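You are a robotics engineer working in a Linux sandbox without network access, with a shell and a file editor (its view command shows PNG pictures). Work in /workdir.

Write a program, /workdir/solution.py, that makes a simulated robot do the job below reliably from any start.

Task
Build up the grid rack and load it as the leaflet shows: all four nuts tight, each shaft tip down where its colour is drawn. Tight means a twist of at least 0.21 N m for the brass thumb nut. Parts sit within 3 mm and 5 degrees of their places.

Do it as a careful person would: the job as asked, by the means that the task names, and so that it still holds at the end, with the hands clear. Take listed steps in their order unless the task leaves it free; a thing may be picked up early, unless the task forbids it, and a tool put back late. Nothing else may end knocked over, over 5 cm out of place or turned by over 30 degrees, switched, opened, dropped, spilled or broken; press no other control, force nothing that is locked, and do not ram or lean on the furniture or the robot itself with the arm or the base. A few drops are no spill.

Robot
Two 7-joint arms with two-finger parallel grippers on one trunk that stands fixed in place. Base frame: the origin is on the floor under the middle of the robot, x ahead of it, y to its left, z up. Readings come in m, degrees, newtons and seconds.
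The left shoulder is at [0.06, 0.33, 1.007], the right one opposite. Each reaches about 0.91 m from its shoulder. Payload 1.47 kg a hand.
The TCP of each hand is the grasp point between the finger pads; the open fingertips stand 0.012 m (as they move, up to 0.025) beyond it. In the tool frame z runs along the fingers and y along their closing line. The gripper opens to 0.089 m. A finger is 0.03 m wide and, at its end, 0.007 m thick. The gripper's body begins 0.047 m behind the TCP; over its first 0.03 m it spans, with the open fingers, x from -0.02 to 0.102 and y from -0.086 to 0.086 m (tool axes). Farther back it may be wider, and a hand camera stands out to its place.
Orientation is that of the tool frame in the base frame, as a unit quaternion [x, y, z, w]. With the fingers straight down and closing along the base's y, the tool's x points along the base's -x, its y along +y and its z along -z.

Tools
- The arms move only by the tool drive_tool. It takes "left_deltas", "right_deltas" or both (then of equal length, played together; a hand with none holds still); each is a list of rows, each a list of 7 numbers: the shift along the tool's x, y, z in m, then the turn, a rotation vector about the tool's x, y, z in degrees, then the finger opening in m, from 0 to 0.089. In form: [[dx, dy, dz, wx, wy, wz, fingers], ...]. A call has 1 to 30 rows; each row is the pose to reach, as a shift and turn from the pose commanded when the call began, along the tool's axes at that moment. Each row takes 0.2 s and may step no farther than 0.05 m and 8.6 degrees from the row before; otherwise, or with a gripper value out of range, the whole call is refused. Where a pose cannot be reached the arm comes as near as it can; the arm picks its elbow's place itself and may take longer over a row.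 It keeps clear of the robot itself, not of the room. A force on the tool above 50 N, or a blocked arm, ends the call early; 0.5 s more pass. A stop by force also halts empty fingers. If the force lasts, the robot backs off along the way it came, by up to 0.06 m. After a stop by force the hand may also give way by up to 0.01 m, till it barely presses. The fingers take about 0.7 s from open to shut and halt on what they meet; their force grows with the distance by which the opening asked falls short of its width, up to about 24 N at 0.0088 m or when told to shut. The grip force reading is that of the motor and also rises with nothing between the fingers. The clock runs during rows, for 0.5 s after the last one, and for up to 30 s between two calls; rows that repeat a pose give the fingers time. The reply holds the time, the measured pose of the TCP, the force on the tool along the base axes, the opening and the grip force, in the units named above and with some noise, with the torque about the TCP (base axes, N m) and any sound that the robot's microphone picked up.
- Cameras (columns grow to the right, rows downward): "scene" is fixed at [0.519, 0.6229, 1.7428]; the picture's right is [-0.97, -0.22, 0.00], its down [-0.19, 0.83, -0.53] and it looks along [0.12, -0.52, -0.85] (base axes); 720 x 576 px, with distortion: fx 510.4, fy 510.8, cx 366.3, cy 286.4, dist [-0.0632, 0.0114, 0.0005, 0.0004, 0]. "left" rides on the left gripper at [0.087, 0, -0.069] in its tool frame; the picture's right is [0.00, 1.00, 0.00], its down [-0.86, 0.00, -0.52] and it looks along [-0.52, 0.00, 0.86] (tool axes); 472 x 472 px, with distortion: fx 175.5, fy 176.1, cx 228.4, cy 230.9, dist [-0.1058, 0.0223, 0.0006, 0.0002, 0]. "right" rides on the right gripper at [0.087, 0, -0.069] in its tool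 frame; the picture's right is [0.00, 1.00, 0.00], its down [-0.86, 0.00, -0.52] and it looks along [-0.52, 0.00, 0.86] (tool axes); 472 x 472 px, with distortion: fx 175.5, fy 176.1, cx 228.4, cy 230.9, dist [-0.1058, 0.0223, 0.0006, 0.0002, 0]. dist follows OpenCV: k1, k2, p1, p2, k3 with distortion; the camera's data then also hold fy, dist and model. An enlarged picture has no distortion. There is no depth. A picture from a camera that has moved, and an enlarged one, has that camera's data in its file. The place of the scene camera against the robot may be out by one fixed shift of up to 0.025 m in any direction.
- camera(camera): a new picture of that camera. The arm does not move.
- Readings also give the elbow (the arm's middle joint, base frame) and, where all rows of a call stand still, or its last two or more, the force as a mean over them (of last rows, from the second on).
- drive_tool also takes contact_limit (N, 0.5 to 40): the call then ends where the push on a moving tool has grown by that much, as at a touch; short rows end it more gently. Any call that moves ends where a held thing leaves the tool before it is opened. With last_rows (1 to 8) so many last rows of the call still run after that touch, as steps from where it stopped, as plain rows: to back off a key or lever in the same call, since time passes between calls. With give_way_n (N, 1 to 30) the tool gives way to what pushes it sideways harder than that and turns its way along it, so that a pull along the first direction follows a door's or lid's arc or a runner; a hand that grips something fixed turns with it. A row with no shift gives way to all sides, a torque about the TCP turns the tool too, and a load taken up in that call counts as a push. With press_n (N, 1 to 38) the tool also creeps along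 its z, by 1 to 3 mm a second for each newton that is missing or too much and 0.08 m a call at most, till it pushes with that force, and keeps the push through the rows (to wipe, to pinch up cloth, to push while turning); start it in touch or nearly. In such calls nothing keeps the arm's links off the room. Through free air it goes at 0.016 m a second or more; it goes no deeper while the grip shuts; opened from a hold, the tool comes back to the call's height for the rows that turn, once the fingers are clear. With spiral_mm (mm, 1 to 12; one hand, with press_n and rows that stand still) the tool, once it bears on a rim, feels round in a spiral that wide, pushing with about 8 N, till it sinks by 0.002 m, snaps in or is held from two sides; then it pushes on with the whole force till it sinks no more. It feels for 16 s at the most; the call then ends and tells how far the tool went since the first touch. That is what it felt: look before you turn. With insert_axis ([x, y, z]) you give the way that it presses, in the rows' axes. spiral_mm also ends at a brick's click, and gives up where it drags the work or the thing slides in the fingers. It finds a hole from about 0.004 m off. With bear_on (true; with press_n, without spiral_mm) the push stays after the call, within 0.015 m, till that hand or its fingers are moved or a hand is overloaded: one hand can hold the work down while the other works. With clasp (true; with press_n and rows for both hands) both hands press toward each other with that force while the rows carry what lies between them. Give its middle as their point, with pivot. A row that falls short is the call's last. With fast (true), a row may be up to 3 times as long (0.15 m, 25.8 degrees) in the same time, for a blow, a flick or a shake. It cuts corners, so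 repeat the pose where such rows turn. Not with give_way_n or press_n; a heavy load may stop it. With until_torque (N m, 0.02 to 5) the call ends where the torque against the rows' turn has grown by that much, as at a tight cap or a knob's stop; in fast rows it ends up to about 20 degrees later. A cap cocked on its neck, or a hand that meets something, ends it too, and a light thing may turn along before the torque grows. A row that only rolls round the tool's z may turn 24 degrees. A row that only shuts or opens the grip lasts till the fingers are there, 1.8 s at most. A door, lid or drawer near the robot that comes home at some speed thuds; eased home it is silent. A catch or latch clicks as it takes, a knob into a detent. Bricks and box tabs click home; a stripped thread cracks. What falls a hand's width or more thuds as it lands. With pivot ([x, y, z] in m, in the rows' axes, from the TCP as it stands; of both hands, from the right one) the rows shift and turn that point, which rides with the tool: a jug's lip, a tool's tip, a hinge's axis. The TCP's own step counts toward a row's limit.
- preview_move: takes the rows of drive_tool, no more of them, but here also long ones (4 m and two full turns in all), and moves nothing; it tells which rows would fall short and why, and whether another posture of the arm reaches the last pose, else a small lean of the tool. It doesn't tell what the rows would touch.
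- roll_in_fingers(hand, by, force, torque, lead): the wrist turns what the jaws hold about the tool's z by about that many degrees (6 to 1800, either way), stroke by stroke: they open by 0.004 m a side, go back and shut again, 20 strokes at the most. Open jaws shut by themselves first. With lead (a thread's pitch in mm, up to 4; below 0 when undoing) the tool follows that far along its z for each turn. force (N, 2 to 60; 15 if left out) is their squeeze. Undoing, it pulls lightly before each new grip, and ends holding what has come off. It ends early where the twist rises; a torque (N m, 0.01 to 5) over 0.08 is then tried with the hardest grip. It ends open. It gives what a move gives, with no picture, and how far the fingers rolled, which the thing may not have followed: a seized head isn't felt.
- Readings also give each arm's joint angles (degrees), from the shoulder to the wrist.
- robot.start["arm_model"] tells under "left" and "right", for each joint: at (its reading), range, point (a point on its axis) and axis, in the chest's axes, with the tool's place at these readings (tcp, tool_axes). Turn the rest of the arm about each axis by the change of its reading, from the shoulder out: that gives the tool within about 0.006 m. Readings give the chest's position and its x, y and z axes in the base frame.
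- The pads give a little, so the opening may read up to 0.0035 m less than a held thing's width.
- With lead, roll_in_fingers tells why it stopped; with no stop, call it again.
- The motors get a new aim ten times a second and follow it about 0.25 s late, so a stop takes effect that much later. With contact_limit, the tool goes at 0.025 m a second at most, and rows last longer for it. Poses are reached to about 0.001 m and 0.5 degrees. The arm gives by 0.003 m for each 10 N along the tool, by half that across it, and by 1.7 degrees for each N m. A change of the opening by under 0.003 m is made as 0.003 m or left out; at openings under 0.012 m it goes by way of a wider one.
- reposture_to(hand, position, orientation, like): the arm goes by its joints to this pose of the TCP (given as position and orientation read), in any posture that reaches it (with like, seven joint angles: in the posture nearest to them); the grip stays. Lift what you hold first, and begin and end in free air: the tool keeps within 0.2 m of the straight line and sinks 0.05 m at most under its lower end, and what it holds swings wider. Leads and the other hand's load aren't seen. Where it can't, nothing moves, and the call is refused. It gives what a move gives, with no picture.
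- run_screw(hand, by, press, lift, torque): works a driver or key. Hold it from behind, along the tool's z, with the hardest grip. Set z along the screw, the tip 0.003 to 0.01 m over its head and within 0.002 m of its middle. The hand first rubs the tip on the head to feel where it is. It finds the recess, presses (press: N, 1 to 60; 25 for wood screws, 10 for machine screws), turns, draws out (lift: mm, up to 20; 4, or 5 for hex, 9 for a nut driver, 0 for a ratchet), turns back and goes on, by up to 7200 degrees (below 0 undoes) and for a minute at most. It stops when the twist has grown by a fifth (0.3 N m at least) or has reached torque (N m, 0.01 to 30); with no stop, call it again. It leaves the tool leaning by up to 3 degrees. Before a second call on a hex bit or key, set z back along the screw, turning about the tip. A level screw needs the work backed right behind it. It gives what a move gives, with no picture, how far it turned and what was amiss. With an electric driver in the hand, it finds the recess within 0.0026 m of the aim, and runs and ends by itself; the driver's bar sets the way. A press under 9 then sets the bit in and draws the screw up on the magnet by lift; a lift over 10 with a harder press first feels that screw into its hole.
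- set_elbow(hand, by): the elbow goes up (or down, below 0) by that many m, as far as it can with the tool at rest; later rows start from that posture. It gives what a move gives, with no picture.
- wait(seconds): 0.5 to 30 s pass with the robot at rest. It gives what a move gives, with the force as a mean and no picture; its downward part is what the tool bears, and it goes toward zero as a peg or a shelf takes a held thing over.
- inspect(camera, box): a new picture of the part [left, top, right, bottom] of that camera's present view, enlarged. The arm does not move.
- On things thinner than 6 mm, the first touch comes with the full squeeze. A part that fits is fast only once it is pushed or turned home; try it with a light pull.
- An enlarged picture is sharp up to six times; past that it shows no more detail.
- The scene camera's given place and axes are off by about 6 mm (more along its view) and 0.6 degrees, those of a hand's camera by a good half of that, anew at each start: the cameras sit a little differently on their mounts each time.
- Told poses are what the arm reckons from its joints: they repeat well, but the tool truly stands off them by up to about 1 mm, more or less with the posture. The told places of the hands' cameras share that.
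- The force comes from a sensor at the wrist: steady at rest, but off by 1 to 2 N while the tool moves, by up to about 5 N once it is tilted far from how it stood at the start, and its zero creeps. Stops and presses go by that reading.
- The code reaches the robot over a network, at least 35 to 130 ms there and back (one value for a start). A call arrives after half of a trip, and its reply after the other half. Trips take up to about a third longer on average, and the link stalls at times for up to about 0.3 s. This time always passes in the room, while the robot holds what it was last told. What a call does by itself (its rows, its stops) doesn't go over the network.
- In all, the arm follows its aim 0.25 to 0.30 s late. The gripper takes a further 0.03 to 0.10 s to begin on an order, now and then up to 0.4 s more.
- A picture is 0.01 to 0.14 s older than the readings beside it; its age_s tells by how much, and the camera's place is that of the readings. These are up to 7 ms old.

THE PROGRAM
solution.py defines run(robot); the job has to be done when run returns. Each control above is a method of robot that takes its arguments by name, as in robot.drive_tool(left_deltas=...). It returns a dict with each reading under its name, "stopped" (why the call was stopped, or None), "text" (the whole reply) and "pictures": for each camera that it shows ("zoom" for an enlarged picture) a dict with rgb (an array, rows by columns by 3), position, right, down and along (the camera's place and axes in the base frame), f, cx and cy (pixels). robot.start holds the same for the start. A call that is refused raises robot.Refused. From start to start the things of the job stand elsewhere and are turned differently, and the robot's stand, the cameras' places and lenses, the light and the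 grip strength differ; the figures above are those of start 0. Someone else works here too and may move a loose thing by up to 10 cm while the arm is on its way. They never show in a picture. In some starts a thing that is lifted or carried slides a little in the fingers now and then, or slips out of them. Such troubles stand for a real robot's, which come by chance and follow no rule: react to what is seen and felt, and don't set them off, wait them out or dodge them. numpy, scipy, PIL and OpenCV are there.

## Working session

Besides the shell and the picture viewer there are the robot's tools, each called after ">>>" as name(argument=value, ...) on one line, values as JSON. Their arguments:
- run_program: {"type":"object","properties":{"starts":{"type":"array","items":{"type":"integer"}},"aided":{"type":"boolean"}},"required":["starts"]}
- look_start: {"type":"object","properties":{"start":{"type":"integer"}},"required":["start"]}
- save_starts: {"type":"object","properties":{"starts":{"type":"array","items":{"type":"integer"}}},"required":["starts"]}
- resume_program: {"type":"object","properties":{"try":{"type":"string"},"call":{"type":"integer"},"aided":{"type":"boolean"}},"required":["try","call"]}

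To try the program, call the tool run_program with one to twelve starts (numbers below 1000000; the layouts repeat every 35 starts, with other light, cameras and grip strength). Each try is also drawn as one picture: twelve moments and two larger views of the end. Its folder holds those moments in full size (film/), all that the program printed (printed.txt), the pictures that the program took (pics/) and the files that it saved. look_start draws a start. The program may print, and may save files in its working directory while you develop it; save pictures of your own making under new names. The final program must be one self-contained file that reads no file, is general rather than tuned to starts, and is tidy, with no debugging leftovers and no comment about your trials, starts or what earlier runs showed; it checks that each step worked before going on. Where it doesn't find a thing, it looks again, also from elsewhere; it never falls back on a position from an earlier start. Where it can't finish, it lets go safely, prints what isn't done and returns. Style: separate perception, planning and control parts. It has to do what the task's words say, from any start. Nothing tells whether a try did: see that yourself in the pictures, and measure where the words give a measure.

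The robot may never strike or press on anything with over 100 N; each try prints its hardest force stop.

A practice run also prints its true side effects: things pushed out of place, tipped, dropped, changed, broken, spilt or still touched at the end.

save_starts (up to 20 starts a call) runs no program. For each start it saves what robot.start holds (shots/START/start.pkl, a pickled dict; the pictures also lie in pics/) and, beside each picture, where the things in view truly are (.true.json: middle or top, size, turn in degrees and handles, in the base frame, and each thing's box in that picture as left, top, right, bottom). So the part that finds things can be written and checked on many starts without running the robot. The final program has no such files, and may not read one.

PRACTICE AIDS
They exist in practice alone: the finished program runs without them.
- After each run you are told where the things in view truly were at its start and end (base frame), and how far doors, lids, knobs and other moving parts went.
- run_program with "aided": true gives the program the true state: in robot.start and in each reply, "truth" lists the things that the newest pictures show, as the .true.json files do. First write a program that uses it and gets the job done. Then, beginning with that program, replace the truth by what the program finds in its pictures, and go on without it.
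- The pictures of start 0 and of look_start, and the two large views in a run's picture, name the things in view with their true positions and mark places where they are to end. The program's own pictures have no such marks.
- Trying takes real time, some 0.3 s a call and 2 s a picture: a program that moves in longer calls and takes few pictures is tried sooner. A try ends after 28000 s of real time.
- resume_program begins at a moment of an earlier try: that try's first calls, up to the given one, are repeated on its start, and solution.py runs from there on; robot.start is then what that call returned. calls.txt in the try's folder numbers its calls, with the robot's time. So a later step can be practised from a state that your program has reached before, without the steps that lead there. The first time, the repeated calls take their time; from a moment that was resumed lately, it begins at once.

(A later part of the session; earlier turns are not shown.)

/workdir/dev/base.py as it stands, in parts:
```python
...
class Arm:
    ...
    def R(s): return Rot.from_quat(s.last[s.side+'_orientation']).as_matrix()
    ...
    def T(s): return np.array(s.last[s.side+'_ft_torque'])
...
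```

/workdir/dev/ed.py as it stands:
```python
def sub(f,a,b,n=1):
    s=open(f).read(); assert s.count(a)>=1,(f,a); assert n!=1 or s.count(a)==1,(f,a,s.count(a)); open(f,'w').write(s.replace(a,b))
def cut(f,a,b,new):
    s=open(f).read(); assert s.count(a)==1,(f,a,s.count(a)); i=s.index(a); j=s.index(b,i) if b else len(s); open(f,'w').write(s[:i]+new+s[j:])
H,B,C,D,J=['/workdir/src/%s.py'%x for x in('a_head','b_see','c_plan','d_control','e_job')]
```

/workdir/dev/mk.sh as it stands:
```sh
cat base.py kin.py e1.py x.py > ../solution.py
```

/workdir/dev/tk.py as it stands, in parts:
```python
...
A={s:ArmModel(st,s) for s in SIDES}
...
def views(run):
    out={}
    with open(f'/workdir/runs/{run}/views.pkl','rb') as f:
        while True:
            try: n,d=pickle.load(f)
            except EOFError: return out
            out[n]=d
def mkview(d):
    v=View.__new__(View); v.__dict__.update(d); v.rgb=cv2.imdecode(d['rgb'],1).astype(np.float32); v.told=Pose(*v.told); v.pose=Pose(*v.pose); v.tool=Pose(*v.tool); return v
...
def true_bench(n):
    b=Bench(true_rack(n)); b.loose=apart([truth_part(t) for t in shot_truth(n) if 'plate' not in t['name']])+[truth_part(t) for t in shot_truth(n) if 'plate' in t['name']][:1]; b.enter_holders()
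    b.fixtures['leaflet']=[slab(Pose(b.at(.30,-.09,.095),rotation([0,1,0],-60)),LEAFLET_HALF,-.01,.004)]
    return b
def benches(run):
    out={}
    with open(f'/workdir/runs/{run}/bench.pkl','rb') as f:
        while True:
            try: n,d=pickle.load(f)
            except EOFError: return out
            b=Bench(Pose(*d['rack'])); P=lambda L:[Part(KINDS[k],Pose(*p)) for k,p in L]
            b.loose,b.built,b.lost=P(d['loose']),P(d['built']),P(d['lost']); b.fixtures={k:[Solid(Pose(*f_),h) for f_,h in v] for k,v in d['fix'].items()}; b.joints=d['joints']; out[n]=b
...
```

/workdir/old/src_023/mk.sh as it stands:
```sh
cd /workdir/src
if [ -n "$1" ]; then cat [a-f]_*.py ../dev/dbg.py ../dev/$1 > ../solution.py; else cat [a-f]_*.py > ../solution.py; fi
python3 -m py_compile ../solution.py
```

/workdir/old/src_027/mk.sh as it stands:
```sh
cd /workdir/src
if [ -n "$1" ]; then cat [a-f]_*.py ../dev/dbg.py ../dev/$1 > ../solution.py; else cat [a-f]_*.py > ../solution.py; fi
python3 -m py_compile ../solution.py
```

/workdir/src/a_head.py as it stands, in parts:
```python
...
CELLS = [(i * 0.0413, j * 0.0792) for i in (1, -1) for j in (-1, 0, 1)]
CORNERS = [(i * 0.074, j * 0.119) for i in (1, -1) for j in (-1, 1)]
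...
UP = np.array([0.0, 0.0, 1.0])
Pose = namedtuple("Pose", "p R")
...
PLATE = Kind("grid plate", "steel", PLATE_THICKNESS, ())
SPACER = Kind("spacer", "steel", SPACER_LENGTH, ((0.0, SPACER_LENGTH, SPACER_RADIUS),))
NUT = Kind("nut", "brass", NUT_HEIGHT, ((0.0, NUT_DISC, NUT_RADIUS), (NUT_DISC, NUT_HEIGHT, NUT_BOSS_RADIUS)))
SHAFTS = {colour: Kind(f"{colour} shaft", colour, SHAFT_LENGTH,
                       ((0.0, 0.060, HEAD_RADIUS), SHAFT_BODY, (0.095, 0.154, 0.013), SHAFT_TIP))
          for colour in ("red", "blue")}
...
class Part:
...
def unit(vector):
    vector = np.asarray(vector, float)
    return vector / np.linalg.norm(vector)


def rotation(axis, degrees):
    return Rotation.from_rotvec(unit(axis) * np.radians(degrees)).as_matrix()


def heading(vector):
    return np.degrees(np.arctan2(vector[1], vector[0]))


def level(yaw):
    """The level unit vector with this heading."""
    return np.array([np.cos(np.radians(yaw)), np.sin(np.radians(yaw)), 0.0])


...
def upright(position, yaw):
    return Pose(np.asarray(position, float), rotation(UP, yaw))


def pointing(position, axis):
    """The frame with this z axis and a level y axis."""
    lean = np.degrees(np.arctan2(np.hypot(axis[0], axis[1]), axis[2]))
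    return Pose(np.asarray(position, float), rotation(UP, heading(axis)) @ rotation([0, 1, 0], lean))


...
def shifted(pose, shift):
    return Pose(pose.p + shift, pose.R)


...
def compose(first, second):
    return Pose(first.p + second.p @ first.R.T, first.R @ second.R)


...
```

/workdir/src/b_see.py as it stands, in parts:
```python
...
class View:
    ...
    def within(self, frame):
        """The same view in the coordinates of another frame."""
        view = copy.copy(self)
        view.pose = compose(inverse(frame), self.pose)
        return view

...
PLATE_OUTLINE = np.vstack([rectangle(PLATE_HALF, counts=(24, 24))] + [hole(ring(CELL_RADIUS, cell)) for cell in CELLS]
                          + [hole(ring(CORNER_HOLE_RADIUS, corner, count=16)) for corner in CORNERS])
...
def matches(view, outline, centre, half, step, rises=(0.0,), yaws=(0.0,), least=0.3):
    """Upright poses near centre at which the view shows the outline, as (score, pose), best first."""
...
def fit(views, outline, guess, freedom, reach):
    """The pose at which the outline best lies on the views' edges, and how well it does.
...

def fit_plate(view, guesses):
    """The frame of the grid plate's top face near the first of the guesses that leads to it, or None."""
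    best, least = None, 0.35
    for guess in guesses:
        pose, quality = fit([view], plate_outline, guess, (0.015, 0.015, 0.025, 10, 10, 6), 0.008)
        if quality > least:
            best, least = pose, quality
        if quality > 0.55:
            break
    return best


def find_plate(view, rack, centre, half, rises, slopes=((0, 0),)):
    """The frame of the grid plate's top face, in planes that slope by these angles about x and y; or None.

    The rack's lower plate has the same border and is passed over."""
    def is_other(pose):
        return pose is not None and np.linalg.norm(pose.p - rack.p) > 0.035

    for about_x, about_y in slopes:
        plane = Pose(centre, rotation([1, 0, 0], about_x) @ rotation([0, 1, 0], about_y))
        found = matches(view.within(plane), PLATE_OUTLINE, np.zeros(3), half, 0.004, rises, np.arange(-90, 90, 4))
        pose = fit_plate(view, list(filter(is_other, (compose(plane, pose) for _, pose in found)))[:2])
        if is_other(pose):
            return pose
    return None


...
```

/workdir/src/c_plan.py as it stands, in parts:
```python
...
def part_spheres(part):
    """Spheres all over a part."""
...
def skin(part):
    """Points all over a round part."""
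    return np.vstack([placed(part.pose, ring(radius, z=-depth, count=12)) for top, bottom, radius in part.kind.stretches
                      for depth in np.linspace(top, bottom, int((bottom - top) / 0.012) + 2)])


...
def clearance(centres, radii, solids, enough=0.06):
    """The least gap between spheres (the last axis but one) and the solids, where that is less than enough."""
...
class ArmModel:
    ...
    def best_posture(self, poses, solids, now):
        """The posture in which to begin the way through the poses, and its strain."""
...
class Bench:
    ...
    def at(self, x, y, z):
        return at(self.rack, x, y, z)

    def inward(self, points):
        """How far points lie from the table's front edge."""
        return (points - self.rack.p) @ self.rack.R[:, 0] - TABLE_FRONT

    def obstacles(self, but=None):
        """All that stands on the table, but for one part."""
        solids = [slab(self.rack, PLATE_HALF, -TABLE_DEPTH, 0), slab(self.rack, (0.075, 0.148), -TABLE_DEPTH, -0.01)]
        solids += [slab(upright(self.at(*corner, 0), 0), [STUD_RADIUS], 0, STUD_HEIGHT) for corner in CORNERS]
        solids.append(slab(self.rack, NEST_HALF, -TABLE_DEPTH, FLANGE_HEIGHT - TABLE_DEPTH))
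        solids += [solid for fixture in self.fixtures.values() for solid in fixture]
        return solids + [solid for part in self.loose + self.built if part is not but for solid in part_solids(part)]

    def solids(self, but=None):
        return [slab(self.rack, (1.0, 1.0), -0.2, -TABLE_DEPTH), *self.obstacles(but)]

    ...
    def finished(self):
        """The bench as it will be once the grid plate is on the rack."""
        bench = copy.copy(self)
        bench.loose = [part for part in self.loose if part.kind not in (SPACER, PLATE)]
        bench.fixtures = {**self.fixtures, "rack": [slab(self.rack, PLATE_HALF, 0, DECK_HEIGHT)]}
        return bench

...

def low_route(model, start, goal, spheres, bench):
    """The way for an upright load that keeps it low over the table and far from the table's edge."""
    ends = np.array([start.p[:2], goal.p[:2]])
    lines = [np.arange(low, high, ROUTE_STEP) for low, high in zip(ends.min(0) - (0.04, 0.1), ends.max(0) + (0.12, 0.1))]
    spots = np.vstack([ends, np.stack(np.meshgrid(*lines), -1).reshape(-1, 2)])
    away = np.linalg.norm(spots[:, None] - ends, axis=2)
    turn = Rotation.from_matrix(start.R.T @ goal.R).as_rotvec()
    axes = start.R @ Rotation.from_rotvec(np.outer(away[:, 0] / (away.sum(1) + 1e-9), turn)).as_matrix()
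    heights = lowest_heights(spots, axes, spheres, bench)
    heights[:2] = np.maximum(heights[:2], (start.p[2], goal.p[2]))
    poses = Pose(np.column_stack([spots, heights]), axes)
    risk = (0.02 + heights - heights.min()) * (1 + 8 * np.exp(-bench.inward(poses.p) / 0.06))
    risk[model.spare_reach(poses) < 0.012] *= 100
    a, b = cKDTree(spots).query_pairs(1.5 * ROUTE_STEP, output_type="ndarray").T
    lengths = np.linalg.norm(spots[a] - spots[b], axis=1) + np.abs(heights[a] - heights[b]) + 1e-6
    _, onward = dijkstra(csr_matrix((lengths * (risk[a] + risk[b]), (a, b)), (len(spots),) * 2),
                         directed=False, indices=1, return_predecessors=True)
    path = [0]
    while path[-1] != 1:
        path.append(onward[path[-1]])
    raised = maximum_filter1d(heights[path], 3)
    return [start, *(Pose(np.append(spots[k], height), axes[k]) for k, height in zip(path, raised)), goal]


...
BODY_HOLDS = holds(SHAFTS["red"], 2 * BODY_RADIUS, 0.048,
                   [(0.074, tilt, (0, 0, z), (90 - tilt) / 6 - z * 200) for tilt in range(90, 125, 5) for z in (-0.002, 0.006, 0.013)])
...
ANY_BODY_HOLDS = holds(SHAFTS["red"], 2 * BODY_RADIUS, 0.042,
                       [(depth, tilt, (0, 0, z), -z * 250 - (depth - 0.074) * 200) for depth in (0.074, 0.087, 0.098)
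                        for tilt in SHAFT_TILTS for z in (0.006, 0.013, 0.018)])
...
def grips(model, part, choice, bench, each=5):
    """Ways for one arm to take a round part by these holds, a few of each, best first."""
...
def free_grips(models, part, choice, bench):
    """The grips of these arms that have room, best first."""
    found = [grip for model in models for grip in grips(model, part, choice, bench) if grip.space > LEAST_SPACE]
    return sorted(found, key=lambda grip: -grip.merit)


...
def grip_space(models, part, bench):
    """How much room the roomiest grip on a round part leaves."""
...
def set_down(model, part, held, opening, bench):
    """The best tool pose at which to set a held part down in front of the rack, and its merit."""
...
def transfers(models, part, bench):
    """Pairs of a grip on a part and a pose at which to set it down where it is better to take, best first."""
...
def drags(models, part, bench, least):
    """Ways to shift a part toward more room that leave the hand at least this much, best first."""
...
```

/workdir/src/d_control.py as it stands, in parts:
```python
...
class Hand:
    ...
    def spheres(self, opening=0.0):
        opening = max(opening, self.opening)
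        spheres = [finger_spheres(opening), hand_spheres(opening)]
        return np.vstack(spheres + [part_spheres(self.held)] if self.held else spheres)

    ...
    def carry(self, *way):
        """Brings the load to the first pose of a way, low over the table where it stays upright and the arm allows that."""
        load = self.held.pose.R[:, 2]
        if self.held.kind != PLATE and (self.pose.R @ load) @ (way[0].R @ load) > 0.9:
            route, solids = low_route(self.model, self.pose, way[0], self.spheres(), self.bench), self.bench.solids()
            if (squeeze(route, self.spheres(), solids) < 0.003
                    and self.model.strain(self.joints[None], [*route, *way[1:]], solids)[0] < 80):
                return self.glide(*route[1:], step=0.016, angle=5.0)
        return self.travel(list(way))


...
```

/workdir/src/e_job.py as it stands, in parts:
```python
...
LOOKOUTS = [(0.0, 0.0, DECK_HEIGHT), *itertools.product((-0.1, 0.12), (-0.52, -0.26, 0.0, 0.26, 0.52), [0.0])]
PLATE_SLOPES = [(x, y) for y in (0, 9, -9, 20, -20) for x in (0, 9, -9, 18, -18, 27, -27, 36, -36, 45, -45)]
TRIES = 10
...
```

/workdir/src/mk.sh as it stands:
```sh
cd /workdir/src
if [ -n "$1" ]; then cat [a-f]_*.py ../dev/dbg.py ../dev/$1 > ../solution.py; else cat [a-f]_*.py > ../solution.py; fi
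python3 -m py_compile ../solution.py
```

View /workdir/pics/a.png

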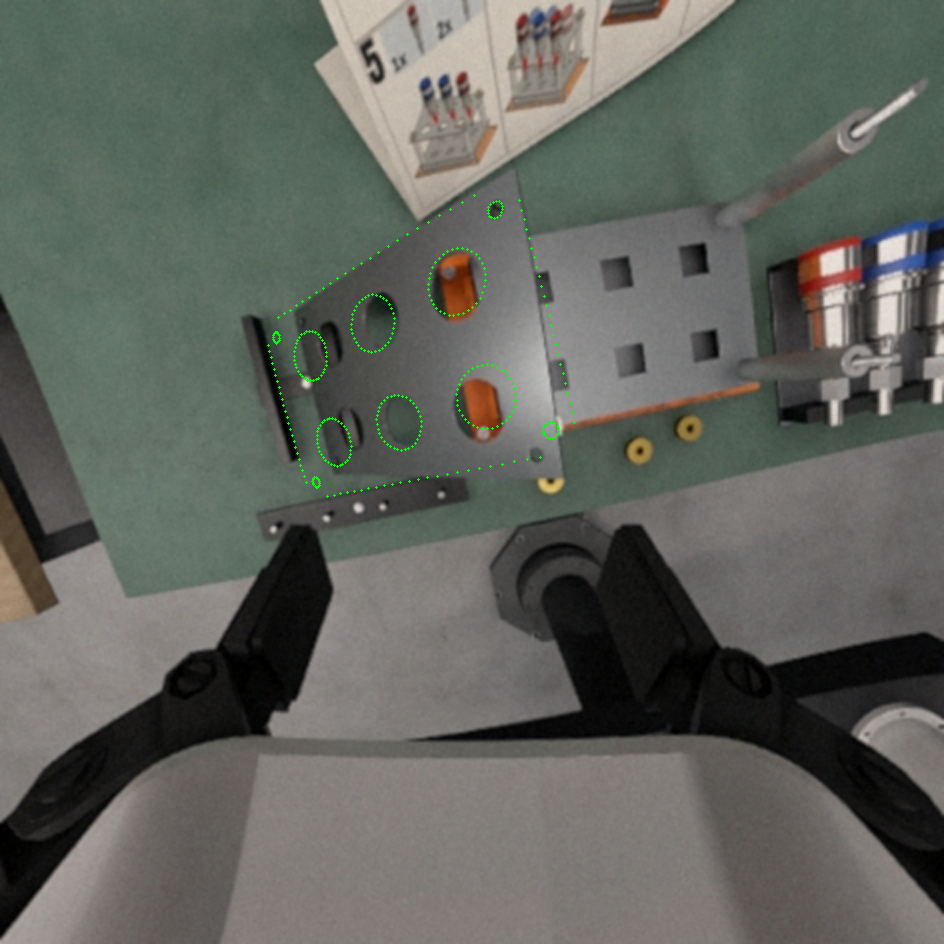

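```bash
cd /workdir; cat > dev/t22.py <<'E'
exec(open('/workdir/dev/tk.py').read())
run='029_start75'; V=views(run); b=list(benches(run).values())[-1]
v=mkview(V[171]); c=np.array([.7119,.1931,.78]); t0=time.time()
for ax,ay in [(x,0) for x in (0,-9,-18,-27,-36,-45,9,27)]+[(-36,9),(-36,-9)]:
    plane=Pose(c,rotation([1,0,0],ax)@rotation([0,1,0],ay)); f=matches(v.within(plane),PLATE_OUTLINE,np.zeros(3),(.14,.16),.004,np.arange(-.03,.17,.02),np.arange(-90,90,4),least=.2)
    out=[]
    for s,p in f[:2]:
        p=compose(plane,p); q,ql=fit([v],plate_outline,p,(0.015,0.015,0.025,10,10,6),0.008); q2,ql2=fit([v],plate_outline,q,(0.015,0.015,0.025,10,10,6),0.008)
        out.append('%.2f %s -> %.2f %.2f %s lean %.0f'%(s,(p.p*1e3).round(),ql,ql2,(q2.p*1e3).round(),Part(PLATE,q2).lean))
    print(ax,ay,out,'%.0f'%(time.time()-t0))
E
OMP_NUM_THREADS=1 python3 dev/t22.py
```

```text
0 0 ['0.41 [720.  37. 790.] -> 0.43 0.45 [721.  25. 780.] lean 3', '0.30 [720. 105. 770.] -> 0.19 0.23 [716.  97. 789.] lean 7'] 3
-9 0 ['0.38 [724.  30. 775.] -> 0.35 0.36 [727.  37. 799.] lean 17', '0.29 [720.  37. 795.] -> 0.32 0.37 [727.  38. 800.] lean 17'] 5
-18 0 ['0.28 [716. 259. 790.] -> 0.30 0.31 [713. 265. 815.] lean 25', '0.27 [712. 262. 810.] -> 0.32 0.36 [714. 260. 812.] lean 17'] 8
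-27 0 ['0.34 [712. 259. 803.] -> 0.35 0.41 [711. 257. 829.] lean 31', '0.31 [712. 257. 826.] -> 0.37 0.34 [710. 258. 836.] lean 27'] 11
-36 0 ['0.50 [712. 254. 823.] -> 0.82 0.83 [710. 253. 831.] lean 39', '0.35 [716. 258. 795.] -> 0.43 0.82 [710. 253. 830.] lean 39'] 13
-45 0 ['0.44 [708. 251. 849.] -> 0.83 0.82 [710. 253. 830.] lean 39', '0.34 [712. 248. 824.] -> 0.25 0.29 [712. 250. 828.] lean 47'] 16
9 0 ['0.37 [716.  39. 806.] -> 0.42 0.44 [721.  24. 780.] lean 3', '0.37 [720.  30. 785.] -> 0.39 0.45 [721.  24. 779.] lean 3'] 18
27 0 ['0.26 [680.  10. 788.] -> 0.23 0.21 [687.  -1. 775.] lean 25', '0.25 [716. 113. 840.] -> 0.28 0.29 [714. 114. 850.] lean 32'] 21
-36 9 ['0.35 [715. 254. 823.] -> 0.83 0.84 [710. 253. 830.] lean 39', '0.33 [710. 253. 849.] -> 0.36 0.39 [708. 254. 855.] lean 40'] 23
-36 -9 ['0.39 [709. 254. 823.] -> 0.82 0.83 [710. 253. 830.] lean 39', '0.33 [716. 252. 800.] -> 0.73 0.83 [710. 253. 830.] lean 39'] 24
```

```bash
cd /workdir; cat > dev/t23.py <<'E'
exec(open('/workdir/dev/tk.py').read())
import re
for run in sorted(os.listdir('/workdir/runs')):
    if not run.startswith(('027','029')): continue
    V=views(run); n=0; out=[]
    for l in open(f'/workdir/runs/{run}/log.txt'):
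        m=re.match(r'#(\d+) ',l)
        if m: n=int(m[1])
        m=re.match(r'>> (find_plate|fit_plate|refit \[grid).*-> (.*)',l)
        if m and n in V:
            if 'None' in m[2]: out.append(m[1][:3]+':None'); continue
            nums=[float(x) for x in re.findall(r'-?\d+\.\d+',m[2])]; p=np.array(nums[:3])/1e3; z=unit(nums[3:6]); v=mkview(V[n])
            best=0
            for yaw in range(-30,31,6):
                x=unit(np.cross(level(yaw+90),z)); q=fit([v],plate_outline,Pose(p,np.column_stack([x,np.cross(z,x),z])),(0.015,0.015,0.025,10,10,6),0.008)[1] if abs(yaw)<=6 or best<.5 else 0; best=max(best,q)
            out.append('%s:%.2f'%(m[1][:3],best))
    print(run,' '.join(out[:22]))
E
OMP_NUM_THREADS=1 python3 dev/t23.py
```

```text
027_start0 fin:0.78 ref:0.75 fit:0.76 fit:0.77 fit:0.79 fit:0.67
027_start1 fin:0.93 ref:0.83 fit:0.76 fit:0.73 fit:0.71 fit:0.70
027_start12 fin:0.96 ref:0.83 fit:0.85 fit:0.81 fit:0.81 fit:0.64
027_start15 fin:0.91 ref:0.68 fit:0.75 fit:0.84 fit:0.82 fit:0.71
027_start18 fin:0.97
027_start19 fin:0.95 ref:0.70 fit:0.80 fit:0.73 fit:0.78 fit:0.66
027_start3 fin:0.96 ref:0.79 fin:0.91 ref:0.73 fit:0.82 fit:0.80 fit:0.81 fit:0.69
027_start4 fin:0.97 ref:0.75 fit:0.75 fit:0.70 fit:0.75 fit:0.66
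027_start5 fin:0.96 ref:0.79 fit:0.71 fit:0.68 fit:0.69 fit:0.73
027_start8 fin:0.98 ref:0.81 fit:0.82 fit:0.77 fit:0.75 fit:0.78
029_start106 fin:0.86 ref:0.81 fit:0.78 fin:0.85 ref:0.80 fin:0.82 ref:0.82 fin:0.74 ref:0.76 fin:0.84 ref:0.78 fit:0.73 fin:0.86 ref:0.82 fin:0.76 ref:0.78 fit:0.79 fit:0.82 fit:0.84 fit:0.70
029_start109 fin:0.95 ref:0.74 fit:0.81 fin:0.83 ref:0.89 fin:0.89 ref:0.77 fit:0.85 fit:0.86 fit:0.84 fit:0.68
029_start113 fin:0.98 ref:0.76 fit:0.82 fit:0.86 fit:0.83 fit:0.77
029_start117 fin:0.99 ref:0.53 fit:0.76 fit:0.77 fit:0.74 fit:0.88 fin:None fin:None fin:0.45 ref:None fin:0.42 ref:0.42 fin:0.88 ref:None fin:0.87 ref:0.44
029_start35 fin:0.75 ref:0.73 fit:0.87 fit:0.87 fit:0.81 fit:0.63
029_start44 fin:0.77 ref:0.73 fit:0.77 fit:0.82 fit:0.77 fit:0.70
029_start53 fin:0.95 ref:0.82 fit:0.81 fit:0.83 fit:0.82 fit:0.74
029_start54 fin:0.71 ref:0.74 fit:0.86 fit:0.74 fit:0.81 fit:0.61
029_start72 fin:0.98 ref:0.82 fit:0.81 fit:0.80 fit:0.89 fit:0.58 fit:0.81 fin:0.86 fit:0.58 ref:0.75 fit:0.76 fin:None fin:None fin:None fin:None fin:None fin:0.45 ref:None fin:0.44 ref:None fin:0.44 ref:None
029_start75 fin:0.86 ref:0.76 fit:0.81 fin:0.47
029_start76 fin:0.78 ref:0.70 fit:0.87 fit:0.76 fit:0.85 fit:0.70
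029_start85 fin:0.76 ref:0.77 fit:0.82 fit:0.83 fit:0.70 fit:0.74
```

```bash
cd /workdir; python3 - <<'E'
exec(open('/workdir/dev/ed.py').read())
cut(B,'def fit_plate(view, guesses):','\n\ndef find_plate(','''def fit_plate(view, guesses):
    """The frame of the grid plate's top face near the first of the guesses that leads to it, or None."""
    best, least = None, 0.5
    for pose in guesses:
        for _ in range(2):
            pose, quality = fit([view], plate_outline, pose, (0.015, 0.015, 0.025, 10, 10, 6), 0.008)
            if quality > 0.6:
                return pose
        if quality > least:
            best, least = pose, quality
    return best
''')
sub(J,"PLATE_SLOPES = [(x, y) for y in (0, 9, -9, 20, -20) for x in (0, 9, -9, 18, -18, 27, -27, 36, -36, 45, -45)]","PLATE_SLOPES = [(x, y) for y in (0, 14, -14, 28, -28) for x in (0, -13, -26, -39, -52, 13, 26, 39)]")
sub(C,'''def low_route(model, start, goal, spheres, bench):
    """The way for an upright load that keeps it low over the table and far from the table's edge."""''','''def low_route(model, start, goal, kind, spheres, bench):
    """The way for an upright load that keeps it low over the table and far from the table's edge.

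    A shaft would topple from any height, so it is not taken the long way round."""''')
sub(C,"    risk = (0.02 + heights - heights.min()) * (1 + 8 * np.exp(-bench.inward(poses.p) / 0.06))\n",
'''    fall = heights - heights.min() + (0.3 if kind.colour in SHAFTS else 0.02)
    risk = fall * (1 + 8 * np.exp((kind.length / 3 - bench.inward(poses.p)) / 0.06))
''')
sub(D,"low_route(self.model, self.pose, way[0], self.spheres(), self.bench)","low_route(self.model, self.pose, way[0], self.held.kind, self.spheres(), self.bench)")
E
sh src/mk.sh; cat > dev/t24.py <<'E'
# Monte Carlo: shafts lying on the table round the finished rack
exec(open('/workdir/dev/tk.py').read())
import sys
seed=int(sys.argv[1]); rng=np.random.default_rng(seed); K=SHAFTS['red']
def workable(part,gs,onward,b):
    for g in gs[:25]:
        if A[g.side].best_posture([g.approach,g.pose,g.approach,*onward(g)],b.solids(part),A[g.side].zero)[1]<45: return g
def solve(p,b):
    out=''
    for it in range(5):
        b.loose=[q for q in b.loose if q.kind!=K or q.pose.p[2]>.775]+[p]
        if workable(p,free_grips([A['right']],p,BODY_HOLDS,b),lambda g:[shifted(g.pose,UP*.1)],b): return out+'OK'
        pairs=transfers(M,p,b); dn={id(g):d for g,d in pairs}
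        g=workable(p,[g for g,_ in pairs],lambda g:[shifted(dn[id(g)],UP*.1),dn[id(g)]],b)
        if g:
            q=compose(dn[id(g)],g.held); h=level(heading(q.R[:,2])); mid=Part(K,q).middle; p=lying(mid[:2],heading(h),b); out+='T(%s %d,%d h%d) '%(g.side[0],*((mid-b.rack.p)[:2]*1e3),heading(h)); continue
        d=next((d for least in (.0015,-.002) for d in drags(M,p,b,least)[:12] if A[d.side].best_posture([d.pose,shifted(d.pose,d.shift)],b.solids(),A[d.side].zero)[1]<50),None)
        if d is None: return out+'STUCK'
        out+='%s(%d,%d) '%(d.manner,*(d.shift[:2]*1e3)); p=Part(K,shifted(p.pose,d.shift))
    return out+'LOOP'
def lying(xy,h,b):
    ax=level(h)*np.cos(np.radians(7.3))+UP*np.sin(np.radians(7.3)); return Part(K,pointing(np.append(xy,b.table+.0185)+ax*.09,ax))
t00=time.time()
while time.time()-t00<float(sys.argv[2]):
    n=int(rng.choice([0,5,15,2,9,8])); b=true_bench(n); b=b.finished(); sh=sorted([p for p in b.loose if p.kind.colour in SHAFTS],key=lambda p:p.pose.p[1]); b.loose=sh[:rng.integers(0,6)]
    b.built=[Part(K,upright(b.at(*c,.158),0)) for c in CELLS[:5-len(b.loose)]]
    xy=np.array([rng.uniform(-.19,.16),rng.uniform(-.4,.25)]); h=rng.uniform(-180,180); p=lying(b.rack.p[:2]+xy,h,b)
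    if clearance(skin(p),0.,b.obstacles())<0 or b.inward(p.middle)<.03: continue
    t0=time.time(); print(n,(xy*1e3).round().astype(int).tolist(),'h%d'%h,solve(p,b),'%.0fs'%(time.time()-t0),flush=True)
E
export OMP_NUM_THREADS=1; python3 dev/t24.py 1 240 > /tmp/a1.txt 2>&1 & python3 dev/t24.py 2 240 > /tmp/a2.txt 2>&1; wait; cat /tmp/a1.txt /tmp/a2.txt | awk '{print}' | grep -c OK;  cat /tmp/a1.txt /tmp/a2.txt | grep -v 'h[-0-9]* OK' | cut -c1-130 | head -70
```

```text
23
15 [143, -306] h161 tow(20,0) tow(-20,0) tow(20,0) tow(-20,0) tow(20,0) LOOP 9s
5 [111, 170] h-10 tow(25,43) tow(20,0) tow(20,0) tow(20,0) tow(20,0) LOOP 9s
9 [106, -319] h84 tow(-17,9) tow(0,-50) tow(0,20) tow(0,-50) tow(0,20) LOOP 13s
2 [151, 6] h69 STUCK 5s
15 [-84, 249] h-85 tow(-9,17) tow(10,-17) tow(-9,17) tow(10,-17) tow(-9,17) LOOP 9s
5 [145, 220] h106 push(0,30) tow(0,20) tow(5,-19) tow(-9,17) tow(0,50) LOOP 10s
15 [106, 210] h-171 tow(25,14) tow(20,0) tow(20,0) tow(20,0) tow(10,17) LOOP 9s
15 [11, 228] h-15 tow(30,0) tow(20,0) tow(20,0) tow(20,0) tow(20,0) LOOP 9s
2 [156, -136] h-72 push(-5,19) STUCK 16s
0 [147, 20] h-79 STUCK 11s
9 [-177, -340] h-104 tow(0,80) tow(0,50) tow(0,50) OK 15s
15 [134, -399] h-121 tow(10,17) tow(-14,25) tow(10,17) tow(10,17) tow(-14,25) LOOP 8s
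15 [91, 177] h146 tow(25,14) tow(20,0) tow(17,9) tow(30,0) tow(10,17) LOOP 7s
15 [-156, -155] h-15 STUCK 3s
9 [-143, 115] h63 tow(-25,-43) OK 2s
8 [-181, -291] h89 STUCK 3s
5 [157, -372] h117 tow(-9,17) tow(0,20) tow(0,20) tow(0,20) tow(-20,0) LOOP 7s
0 [153, 76] h118 STUCK 3s
0 [159, -91] h-73 STUCK 4s
9 [137, -110] h82 STUCK 5s
2 [112, -305] h130 tow(30,0) tow(0,20) tow(-9,17) tow(-9,17) tow(15,-25) LOOP 9s
8 [-161, -195] h79 tow(0,50) OK 2s
5 [43, 202] h-163 tow(15,25) tow(17,9) tow(30,0) tow(20,0) tow(20,0) LOOP 9s
2 [-152, -63] h-89 tow(0,20) tow(0,20) tow(0,20) tow(0,20) tow(0,20) LOOP 11s
2 [84, -323] h-102 tow(25,14) tow(5,19) tow(0,20) tow(-9,17) tow(19,-5) LOOP 7s
5 [144, 34] h-70 STUCK 3s
2 [125, -390] h-71 tow(10,17) tow(0,20) tow(0,20) tow(0,20) tow(-9,17) LOOP 5s
9 [-105, 179] h-152 tow(-14,-14) tow(34,19) tow(-17,-10) tow(-17,-10) tow(34,19) LOOP 14s
15 [120, -39] h85 STUCK 8s
0 [126, -218] h172 tow(0,-50) tow(0,50) tow(0,-50) tow(0,50) tow(0,-50) LOOP 9s
9 [-98, -181] h-5 STUCK 3s
15 [137, -267] h-130 tow(-9,17) tow(10,17) tow(-9,17) tow(10,17) tow(0,20) LOOP 5s
8 [133, -94] h69 push(10,17) push(10,17) STUCK 14s
9 [147, -361] h-104 STUCK 10s
2 [149, 214] h-91 push(-25,14) tow(15,25) tow(0,30) tow(0,20) tow(0,-20) LOOP 10s
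15 [146, 62] h85 STUCK 9s
5 [119, -327] h-109 tow(10,17) tow(0,20) tow(10,17) tow(0,20) tow(0,20) LOOP 12s
5 [100, 226] h-174 tow(20,0) tow(20,0) tow(20,0) tow(20,0) tow(20,0) LOOP 9s
0 [145, -289] h-124 tow(-14,25) tow(10,17) tow(-9,17) tow(10,17) tow(-9,17) LOOP 9s
2 [19, 243] h166 tow(-15,-25) tow(20,0) tow(30,0) tow(20,0) tow(20,0) LOOP 16s
5 [67, -362] h-75 tow(30,0) OK 4s
5 [123, -204] h160 push(10,-38) tow(0,-50) tow(15,-25) tow(20,0) tow(-25,14) LOOP 16s
0 [127, -246] h-118 tow(10,17) tow(0,20) tow(0,20) tow(0,20) tow(-15,-25) LOOP 6s
9 [-76, 250] h-69 tow(-5,19) STUCK 3s
2 [159, -34] h-109 STUCK 4s
15 [104, -290] h90 tow(10,17) tow(-25,-15) OK 3s
5 [89, 248] h-166 tow(-25,-15) tow(20,0) tow(20,0) tow(20,0) tow(20,0) LOOP 7s
2 [123, -285] h152 tow(17,-10) tow(-9,17) tow(10,-17) tow(-9,17) tow(10,-17) LOOP 6s
2 [148, -16] h-67 STUCK 3s
8 [92, -306] h-100 tow(10,17) tow(15,25) tow(15,25) tow(-17,-10) tow(20,0) LOOP 9s
5 [139, -287] h120 tow(-17,9) tow(30,0) tow(-20,0) tow(10,17) tow(-15,-25) LOOP 7s
5 [-170, -263] h-87 tow(0,110) OK 2s
9 [137, 206] h12 tow(-9,17) tow(20,0) tow(17,9) tow(-17,9) tow(20,0) LOOP 6s
5 [111, 187] h-36 tow(17,9) tow(17,9) tow(20,0) tow(25,14) tow(0,30) LOOP 6s
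0 [156, 3] h-117 STUCK 3s
2 [158, 240] h-104 tow(-14,25) tow(0,20) tow(0,20) tow(0,-20) tow(0,20) LOOP 13s
9 [155, -209] h-108 tow(-49,-49) push(-25,-15) push(15,-25) push(7,-28) push(-15,-25) LOOP 27s
0 [139, -192] h-124 tow(0,20) tow(10,17) tow(-15,-25) tow(10,17) tow(-15,-25) LOOP 7s
9 [159, 83] h-61 STUCK 3s
0 [-135, -101] h110 tow(-25,14) OK 2s
2 [144, 182] h97 STUCK 10s
5 [-107, 219] h84 STUCK 6s
```

```bash
cd /workdir; cat > dev/t25.py <<'E'
exec(open('/workdir/dev/t24.py').read().split('t00=')[0].replace('int(sys.argv[1])','0'))
for n,xy,h in ((2,(-152,-63),-89),(15,(11,228),-15),(2,(84,-323),-102),(15,(-156,-155),-15),(9,(-98,-181),-5)):
    b=true_bench(n).finished(); b.loose=[]; p=lying(b.rack.p[:2]+np.array(xy)/1e3,h,b); b.loose=[p]
    print(n,xy,h,[len(free_grips([m],p,ANY_BODY_HOLDS,b)) for m in M],len(ANY_BODY_HOLDS.merits),'space',grip_space(M,p,b))
    pairs=transfers(M,p,b); print('  pairs',len(pairs))
    for g,d in pairs[:100:12]:
        m=A[g.side]; print('    ',g.side,g.pose.R[:,2].round(2),g.pose.R[:,0].round(2),d.R[:,2].round(2),[round(m.best_posture(w,b.solids(p),m.zero)[1],1) for w in ([g.approach,g.pose],[shifted(d,UP*.1),d],[g.approach,g.pose,g.approach,shifted(d,UP*.1),d])])
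E
OMP_NUM_THREADS=1 python3 dev/t25.py
```

```text
2 (-152, -63) -89 [12, 12] 65 space 0.015
  pairs 0
15 (11, 228) -15 [112, 0] 65 space 0.015
  pairs 0
2 (84, -323) -102 [0, 52] 65 space 0.015
  pairs 0
15 (-156, -155) -15 [69, 69] 65 space 0.015
  pairs 0
9 (-98, -181) -5 [2, 6] 65 space 0.0030346763287490853
  pairs 0
```

```bash
cd /workdir; cat > dev/t25.py <<'E'
exec(open('/workdir/dev/t24.py').read().split('t00=')[0].replace('int(sys.argv[1])','0'))
b=true_bench(2).finished(); b.loose=[]; p=lying(b.rack.p[:2]+np.array((84,-323))/1e3,-102,b); b.loose=[p]
g=free_grips([A['right']],p,ANY_BODY_HOLDS,b)[0]; held=g.held; print(held, np.degrees(np.arctan2(held.R[0, 2], -held.R[2, 2])))
_r,_g=room,gaps
def room(*a): r=_r(*a); print('room',r.max()); return r
def gaps(*a): r=_g(*a); print('  gaps',len(a[1]),r.max(),a[0].p[0]); return r
print(set_down(A['right'],p,held,g.opening,b))
E
OMP_NUM_THREADS=1 python3 dev/t25.py | head -20
```

```text
Pose(p=array([-0.0715,  0.    , -0.0062]), R=array([[-0.2549, -0.0449, -0.9659],
       [-0.1736,  0.9848, -0.    ],
       [ 0.9513,  0.1677, -0.2588]])) -75.0
  gaps 28 0.015 [ 0.575  -0.0606  0.7742]
  gaps 38 0.015 [ 0.575  -0.0606  0.7742]
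room 0.009485438237358609
  gaps 9 0.025648886318936873 [ 0.575  -0.0606  0.7742]
  gaps 28 0.015 [ 0.575  -0.0606  0.7782]
  gaps 38 0.015 [ 0.575  -0.0606  0.7782]
room 0.009485438237358609
  gaps 9 0.027109495334050403 [ 0.575  -0.0606  0.7782]
(None, -inf)
```

```bash
cd /workdir; cat > dev/t25.py <<'E'
exec(open('/workdir/dev/t24.py').read().split('t00=')[0].replace('int(sys.argv[1])','0'))
b=true_bench(2).finished(); b.loose=[]; p=lying(b.rack.p[:2]+np.array((84,-323))/1e3,-102,b); b.loose=[p]
g=free_grips([A['right']],p,ANY_BODY_HOLDS,b)[0]; held=g.held
_r,_g=room,gaps
def room(*a): r=_r(*a); print('room',(r*1e3).round()); return r
def gaps(*a):
    r=_g(*a)
    if len(a[1])==9: print('  gaps',(r*1e3).round())
    return r
print(set_down(A['right'],p,held,g.opening,b), len(b.loose), part_spheres(Part(K,upright([0,0,0],0))))
E
OMP_NUM_THREADS=1 python3 dev/t25.py | head -20
```

```text
room [ -19.    5.  -19.    9.  -19.  -16.  -19.  -19.  -19.  -19.  -19.  -19.  -19.  -19.  -38.  -19.  -62.  -19.  -86.  -19. -111.  -19.]
  gaps [-11. -20.  -5. -20.   4.   1.  26.  26.  26.  26.  26.  26.  26.  26.  23.  26.  -3.   9. -12.  -4. -18. -10.]
room [ -19.    6.  -19.    9.  -19.  -16.  -19.  -19.  -19.  -19.  -19.  -19.  -19.  -19.  -38.  -19.  -62.  -19.  -86.  -19. -111.  -19.]
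  gaps [-11. -20.  -5. -20.   4.   1.  27.  27.  27.  27.  27.  27.  27.  27.  25.  27.   0.  13. -12.  -4. -18. -10.]
(None, -inf) 1 [[ 0.      0.     -0.0176  0.022 ]
 [ 0.      0.     -0.0424  0.022 ]
 [ 0.      0.     -0.0726  0.0158]
 [ 0.      0.     -0.1054  0.013 ]
 [ 0.      0.     -0.1245  0.013 ]
 [ 0.      0.     -0.1436  0.013 ]
 [ 0.      0.     -0.1596  0.007 ]
 [ 0.      0.     -0.167   0.007 ]
 [ 0.      0.     -0.1744  0.007 ]]
```

```bash
cd /workdir; python3 - <<'E'
exec(open('/workdir/dev/ed.py').read())
T='/workdir/dev/t24.py'
sub(T,"b=true_bench(n); b=b.finished(); sh","b=true_bench(n); sh")
sub(T,"for c in CELLS[:5-len(b.loose)]]","for c in CELLS[:5-len(b.loose)]]+deck(b)")
sub(T,"t00=time.time()","def deck(b): return [Part(SPACER,upright(b.at(*c,.106),0)) for c in CORNERS]+[Part(NUT,upright(b.at(*c,.124),0)) for c in CORNERS]+[Part(PLATE,upright(b.at(0,0,.109),0))]\nt00=time.time()")
sub(T,"    if clearance(skin(p),0.,b.obstacles())<0","    if (xy[0]>.09 and abs(xy[1])<.15 and rng.random()<.9) or (xy[0]>.1 and rng.random()<.6): continue\n    if clearance(skin(p),0.,b.obstacles())<0")
E
export OMP_NUM_THREADS=1; python3 dev/t24.py 1 240 > /tmp/a1.txt 2>&1 & python3 dev/t24.py 2 240 > /tmp/a2.txt 2>&1; wait; cat /tmp/a1.txt /tmp/a2.txt | grep -c 'h[-0-9]* OK';  cat /tmp/a1.txt /tmp/a2.txt | grep -v 'h[-0-9]* OK' | sed 's/tow/t/g' | cut -c1-110 | head -70
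```

```text
47
0 [-182, 137] h-157 T(l -145,0 h90) T(l -145,0 h90) T(l -145,0 h90) T(l -145,0 h90) T(l -145,0 h90) LOOP 8s
5 [102, -366] h117 T(r -145,0 h-90) T(r -145,31 h-90) T(r -145,63 h-90) T(r -145,63 h-90) T(r -145,63 h-90) LO
5 [94, 237] h-108 T(l -145,63 h90) T(r -145,64 h89) T(r -145,64 h89) T(r -145,64 h89) T(r -145,64 h89) LOOP 7s
2 [4, 202] h-179 T(l -145,0 h90) T(l -145,0 h90) T(l -145,0 h90) T(l -145,0 h90) T(l -145,0 h90) LOOP 7s
8 [-181, -291] h89 T(l -145,0 h90) T(l -145,0 h90) T(l -145,0 h90) T(l -145,0 h90) T(l -145,0 h90) LOOP 7s
5 [145, -346] h-66 t(-9,17) t(0,20) t(-9,17) T(r -145,-64 h89) T(l -145,0 h90) LOOP 16s
5 [134, -354] h-123 T(r -145,0 h-90) T(r -145,32 h-90) T(r -145,63 h-90) T(r -145,63 h-90) T(r -145,63 h-90) L
8 [70, 231] h-177 T(l -145,0 h90) T(l -145,0 h90) T(l -145,0 h90) T(l -145,0 h90) T(l -145,0 h90) LOOP 8s
2 [132, -235] h-98 t(-10,-17) t(0,20) t(0,-30) t(0,20) t(0,-30) LOOP 22s
15 [138, -388] h131 T(r -145,-32 h-90) T(r -145,0 h-90) T(r -145,32 h-90) T(r -145,64 h-90) T(r -145,64 h-90) 
5 [128, 152] h-78 push(28,28) push(-25,14) t(0,50) t(10,17) t(0,30) LOOP 18s
5 [153, -181] h-112 t(-9,17) T(r -145,0 h-90) T(r -145,31 h-90) T(r -145,63 h-90) T(r -145,63 h-90) LOOP 5s
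2 [130, -297] h85 t(0,20) t(-20,0) t(15,25) t(-9,17) t(0,-30) LOOP 8s
2 [80, 248] h4 T(l -145,32 h-89) T(r -145,64 h-90) T(r -145,64 h-90) T(r -145,64 h-90) T(r -145,64 h-90) LOOP 
9 [14, 212] h-14 T(l -145,64 h89) T(r -145,64 h89) T(r -145,64 h89) T(r -145,64 h89) T(r -145,64 h89) LOOP 3s
9 [66, 228] h-4 T(l -144,64 h89) T(r -145,64 h89) T(r -145,64 h89) T(r -145,64 h89) T(r -145,64 h89) LOOP 3s
8 [-25, 208] h165 T(l -145,0 h90) T(l -145,0 h90) T(l -145,0 h90) T(l -145,0 h90) T(l -145,0 h90) LOOP 6s
9 [-2, 198] h2 T(l -145,64 h89) T(r -145,64 h89) T(r -145,64 h89) T(r -145,64 h89) T(r -145,64 h89) LOOP 5s
15 [-153, -164] h-114 t(-25,14) OK 5s
9 [97, 213] h168 T(l -145,0 h90) T(l -145,0 h90) T(l -145,0 h90) T(l -145,0 h90) T(l -145,0 h90) LOOP 4s
15 [-173, -321] h91 t(0,110) t(0,50) OK 8s
5 [135, -366] h80 t(0,20) t(0,20) t(0,20) t(0,20) t(0,20) LOOP 12s
9 [140, -240] h45 push(0,-40) push(-28,7) T(r -145,-64 h89) T(l -145,0 h90) T(l -145,0 h90) LOOP 12s
0 [125, 188] h84 t(15,25) t(0,50) t(0,20) t(0,20) t(0,20) LOOP 9s
5 [-164, -177] h56 t(-14,25) OK 2s
8 [134, -380] h107 T(r -145,0 h-90) T(r -145,31 h-90) T(r -145,64 h-90) T(r -145,64 h-90) T(r -145,64 h-90) LO
8 [140, -239] h-94 t(-9,17) t(0,-30) t(0,20) t(0,-30) t(0,20) LOOP 12s
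8 [119, -300] h-64 T(r -145,-63 h89) T(l -145,0 h90) T(l -145,0 h90) T(l -145,0 h90) T(l -145,0 h90) LOOP 4s
5 [-105, 185] h-137 T(r -145,63 h-90) T(r -145,63 h-90) T(r -145,63 h-90) T(r -145,63 h-90) T(r -145,63 h-90) 
15 [153, -344] h-116 T(r -145,0 h-90) T(r -145,32 h-90) T(r -145,64 h-90) T(r -145,64 h-90) T(r -145,64 h-90) 
5 [-134, 49] h-102 T(r -145,63 h-90) T(r -145,63 h-90) T(r -145,63 h-90) T(r -145,63 h-90) T(r -145,63 h-90) L
9 [22, 229] h-164 T(l -145,0 h90) T(l -145,0 h90) T(l -145,0 h90) T(l -145,0 h90) T(l -145,0 h90) LOOP 7s
8 [131, 198] h-6 T(l -145,64 h-89) T(r -145,64 h-90) T(r -145,64 h-90) T(r -145,64 h-90) T(r -145,64 h-90) LOO
9 [122, -188] h-146 T(r -145,0 h-90) T(r -145,31 h-90) T(r -145,64 h-90) T(r -145,64 h-90) T(r -145,64 h-90) L
2 [-125, 108] h77 t(-40,-69) OK 7s
8 [116, -269] h109 T(r -145,-32 h-90) T(r -145,0 h-90) T(r -145,31 h-90) T(r -145,64 h-90) T(r -145,64 h-90) L
5 [89, 248] h-166 T(l -145,0 h90) T(l -145,0 h90) T(l -145,0 h90) T(l -145,0 h90) T(l -145,0 h90) LOOP 7s
9 [140, -371] h74 push(-34,19) t(-17,-10) t(0,20) t(0,20) t(0,-20) LOOP 27s
15 [-156, 127] h-64 T(l -145,64 h89) T(r -145,64 h89) T(r -145,64 h89) T(r -145,64 h89) T(r -145,64 h89) LOOP 
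2 [52, 232] h-145 T(l -145,32 h90) T(l -145,0 h90) T(l -145,0 h90) T(l -145,0 h90) T(l -145,0 h90) LOOP 7s
0 [27, 216] h156 T(l -145,0 h90) T(l -145,0 h90) T(l -145,0 h90) T(l -145,0 h90) T(l -145,0 h90) LOOP 7s
15 [16, 214] h17 T(l -145,64 h-89) T(r -145,64 h-90) T(r -145,64 h-90) T(r -145,64 h-90) T(r -145,64 h-90) LOO
5 [-107, 219] h84 T(l -145,0 h90) T(l -145,0 h90) T(l -145,0 h90) T(l -145,0 h90) T(l -145,0 h90) LOOP 7s
2 [129, -259] h-132 T(r -145,0 h-90) T(r -145,32 h-90) T(r -145,64 h-90) T(r -145,64 h-90) T(r -145,64 h-90) L
15 [102, 211] h3 T(l -145,63 h89) T(r -145,64 h89) T(r -145,64 h89) T(r -145,64 h89) T(r -145,64 h89) LOOP 7s
15 [151, 226] h-91 t(-9,17) t(-14,25) t(15,25) t(-10,-17) t(0,-20) LOOP 22s
2 [154, 227] h-29 T(l -145,32 h-89) T(r -145,64 h-90) T(r -145,64 h-90) T(r -145,64 h-90) T(r -145,64 h-90) LO
2 [-188, 149] h-103 T(r -145,64 h-90) T(r -145,64 h-90) T(r -145,64 h-90) T(r -145,64 h-90) T(r -145,64 h-90) 
8 [3, 229] h-171 T(l -145,0 h90) T(l -145,0 h90) T(l -145,0 h90) T(l -145,0 h90) T(l -145,0 h90) LOOP 8s
15 [146, 227] h34 T(l -145,63 h-90) T(r -145,64 h-90) T(r -145,64 h-90) T(r -145,64 h-90) T(r -145,64 h-90) LO
8 [118, 204] h-76 T(l -145,64 h-89) T(r -145,64 h-90) T(r -145,64 h-90) T(r -145,64 h-90) T(r -145,64 h-90) LO
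15 [80, 237] h34 T(l -144,64 h-89) T(r -145,64 h-90) T(r -145,64 h-90) T(r -145,64 h-90) T(r -145,64 h-90) LOO
0 [-171, -173] h-120 T(r -145,0 h-90) T(r -145,32 h-90) T(r -145,64 h-90) T(r -145,64 h-90) T(r -145,64 h-90) 
2 [-189, 163] h-95 T(r -145,64 h-90) T(r -145,64 h-90) T(r -145,64 h-90) T(r -145,64 h-90) T(r -145,64 h-90) L
5 [-8, 229] h-178 T(l -145,0 h90) T(l -145,0 h90) T(l -145,0 h90) T(l -145,0 h90) T(l -145,0 h90) LOOP 8s
0 [-127, -14] h89 t(-25,14) OK 7s
9 [123, -259] h25 T(r -145,-32 h89) T(l -145,0 h90) T(l -145,0 h90) T(l -145,0 h90) T(l -145,0 h90) LOOP 4s
0 [160, -269] h-53 push(-20,-34) T(r -145,-64 h89) T(l -145,0 h90) T(l -145,0 h90) T(l -145,0 h90) LOOP 6s
5 [87, 235] h-162 T(l -145,0 h90) T(l -145,0 h90) T(l -145,0 h90) T(l -145,0 h90) T(l -145,0 h90) LOOP 5s
15 [44, 223] h31 T(l -145,64 h-89) T(r -145,64 h-90) T(r -145,64 h-90) T(r -145,64 h-90) T(r -145,64 h-90) LOO
2 [-127, 90] h77 t(-43,-25) OK 3s
15 [109, -229] h79 T(r -145,-63 h89) T(l -145,0 h90) T(l -145,0 h90) T(l -145,0 h90) T(l -145,0 h90) LOOP 5s
```

```bash
cd /workdir; cat > dev/t25.py <<'E'
exec(open('/workdir/dev/t24.py').read().split('t00=')[0].replace('int(sys.argv[1])','0'))
m=A['right']
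for n in (2,8,15):
  for xy,h in (((-145,0),90),((-145,64),90),((-145,-64),90),((-145,0),-90),((-145,-64),-90),((-160,0),90),((-160,0),-90)):
    b=true_bench(n); b.built=deck(b); b.loose=[]; p=lying(b.rack.p[:2]+np.array(xy)/1e3,h,b); b.loose=[p]
    G=grips(m,p,BODY_HOLDS,b); F=free_grips([m],p,BODY_HOLDS,b)
    print(n,xy,h,len(F),'%.1f'%(max(g.space for g in G)*1e3),[round(m.best_posture([g.approach,g.pose,g.approach,shifted(g.pose,UP*.1)],b.solids(p),m.zero)[1]) if np.isfinite(m.best_posture([g.approach,g.pose,g.approach,shifted(g.pose,UP*.1)],b.solids(p),m.zero)[1]) else 'x' for g in F[:8]],F[0].pose.R[:,2].round(2) if F else '')
print(m.low,m.high)
E
OMP_NUM_THREADS=1 python3 dev/t25.py | head -30
```

```text
2 (-145, 0) 90 0 1.8 [] 
2 (-145, 64) 90 0 1.8 [] 
2 (-145, -64) 90 0 1.8 [] 
2 (-145, 0) -90 0 1.8 [] 
2 (-145, -64) -90 0 1.8 [] 
2 (-160, 0) 90 9 15.0 [0, 0, 0, 0, 0, 1, 1, 1] [ 0.17  0.13 -0.98]
2 (-160, 0) -90 6 15.0 [1, 1, 1, 1, 0, 1] [ 0.17 -0.13 -0.98]
8 (-145, 0) 90 0 1.8 [] 
8 (-145, 64) 90 0 1.8 [] 
8 (-145, -64) 90 0 1.8 [] 
8 (-145, 0) -90 0 1.8 [] 
8 (-145, -64) -90 0 1.8 [] 
8 (-160, 0) 90 9 15.0 [0, 0, 0, 0, 0, 1, 1, 1] [ 0.17  0.13 -0.98]
8 (-160, 0) -90 9 15.0 [0, 0, 1, 1, 0, 1, 1, 0] [ 0.17 -0.13 -0.98]
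15 (-145, 0) 90 0 1.8 [] 
15 (-145, 64) 90 0 1.8 [] 
15 (-145, -64) 90 0 1.8 [] 
15 (-145, 0) -90 0 1.8 [] 
15 (-145, -64) -90 0 1.8 [] 
15 (-160, 0) 90 9 15.0 [0, 0, 0, 0, 0, 1, 1, 1] [ 0.17  0.13 -0.98]
15 (-160, 0) -90 5 15.0 [1, 1, 1, 1, 0] [ 0.17 -0.13 -0.98]
[-175. -116. -175.   -3. -175.  -95. -175.] [175. 118. 175. 181. 175. 178. 175.]
```

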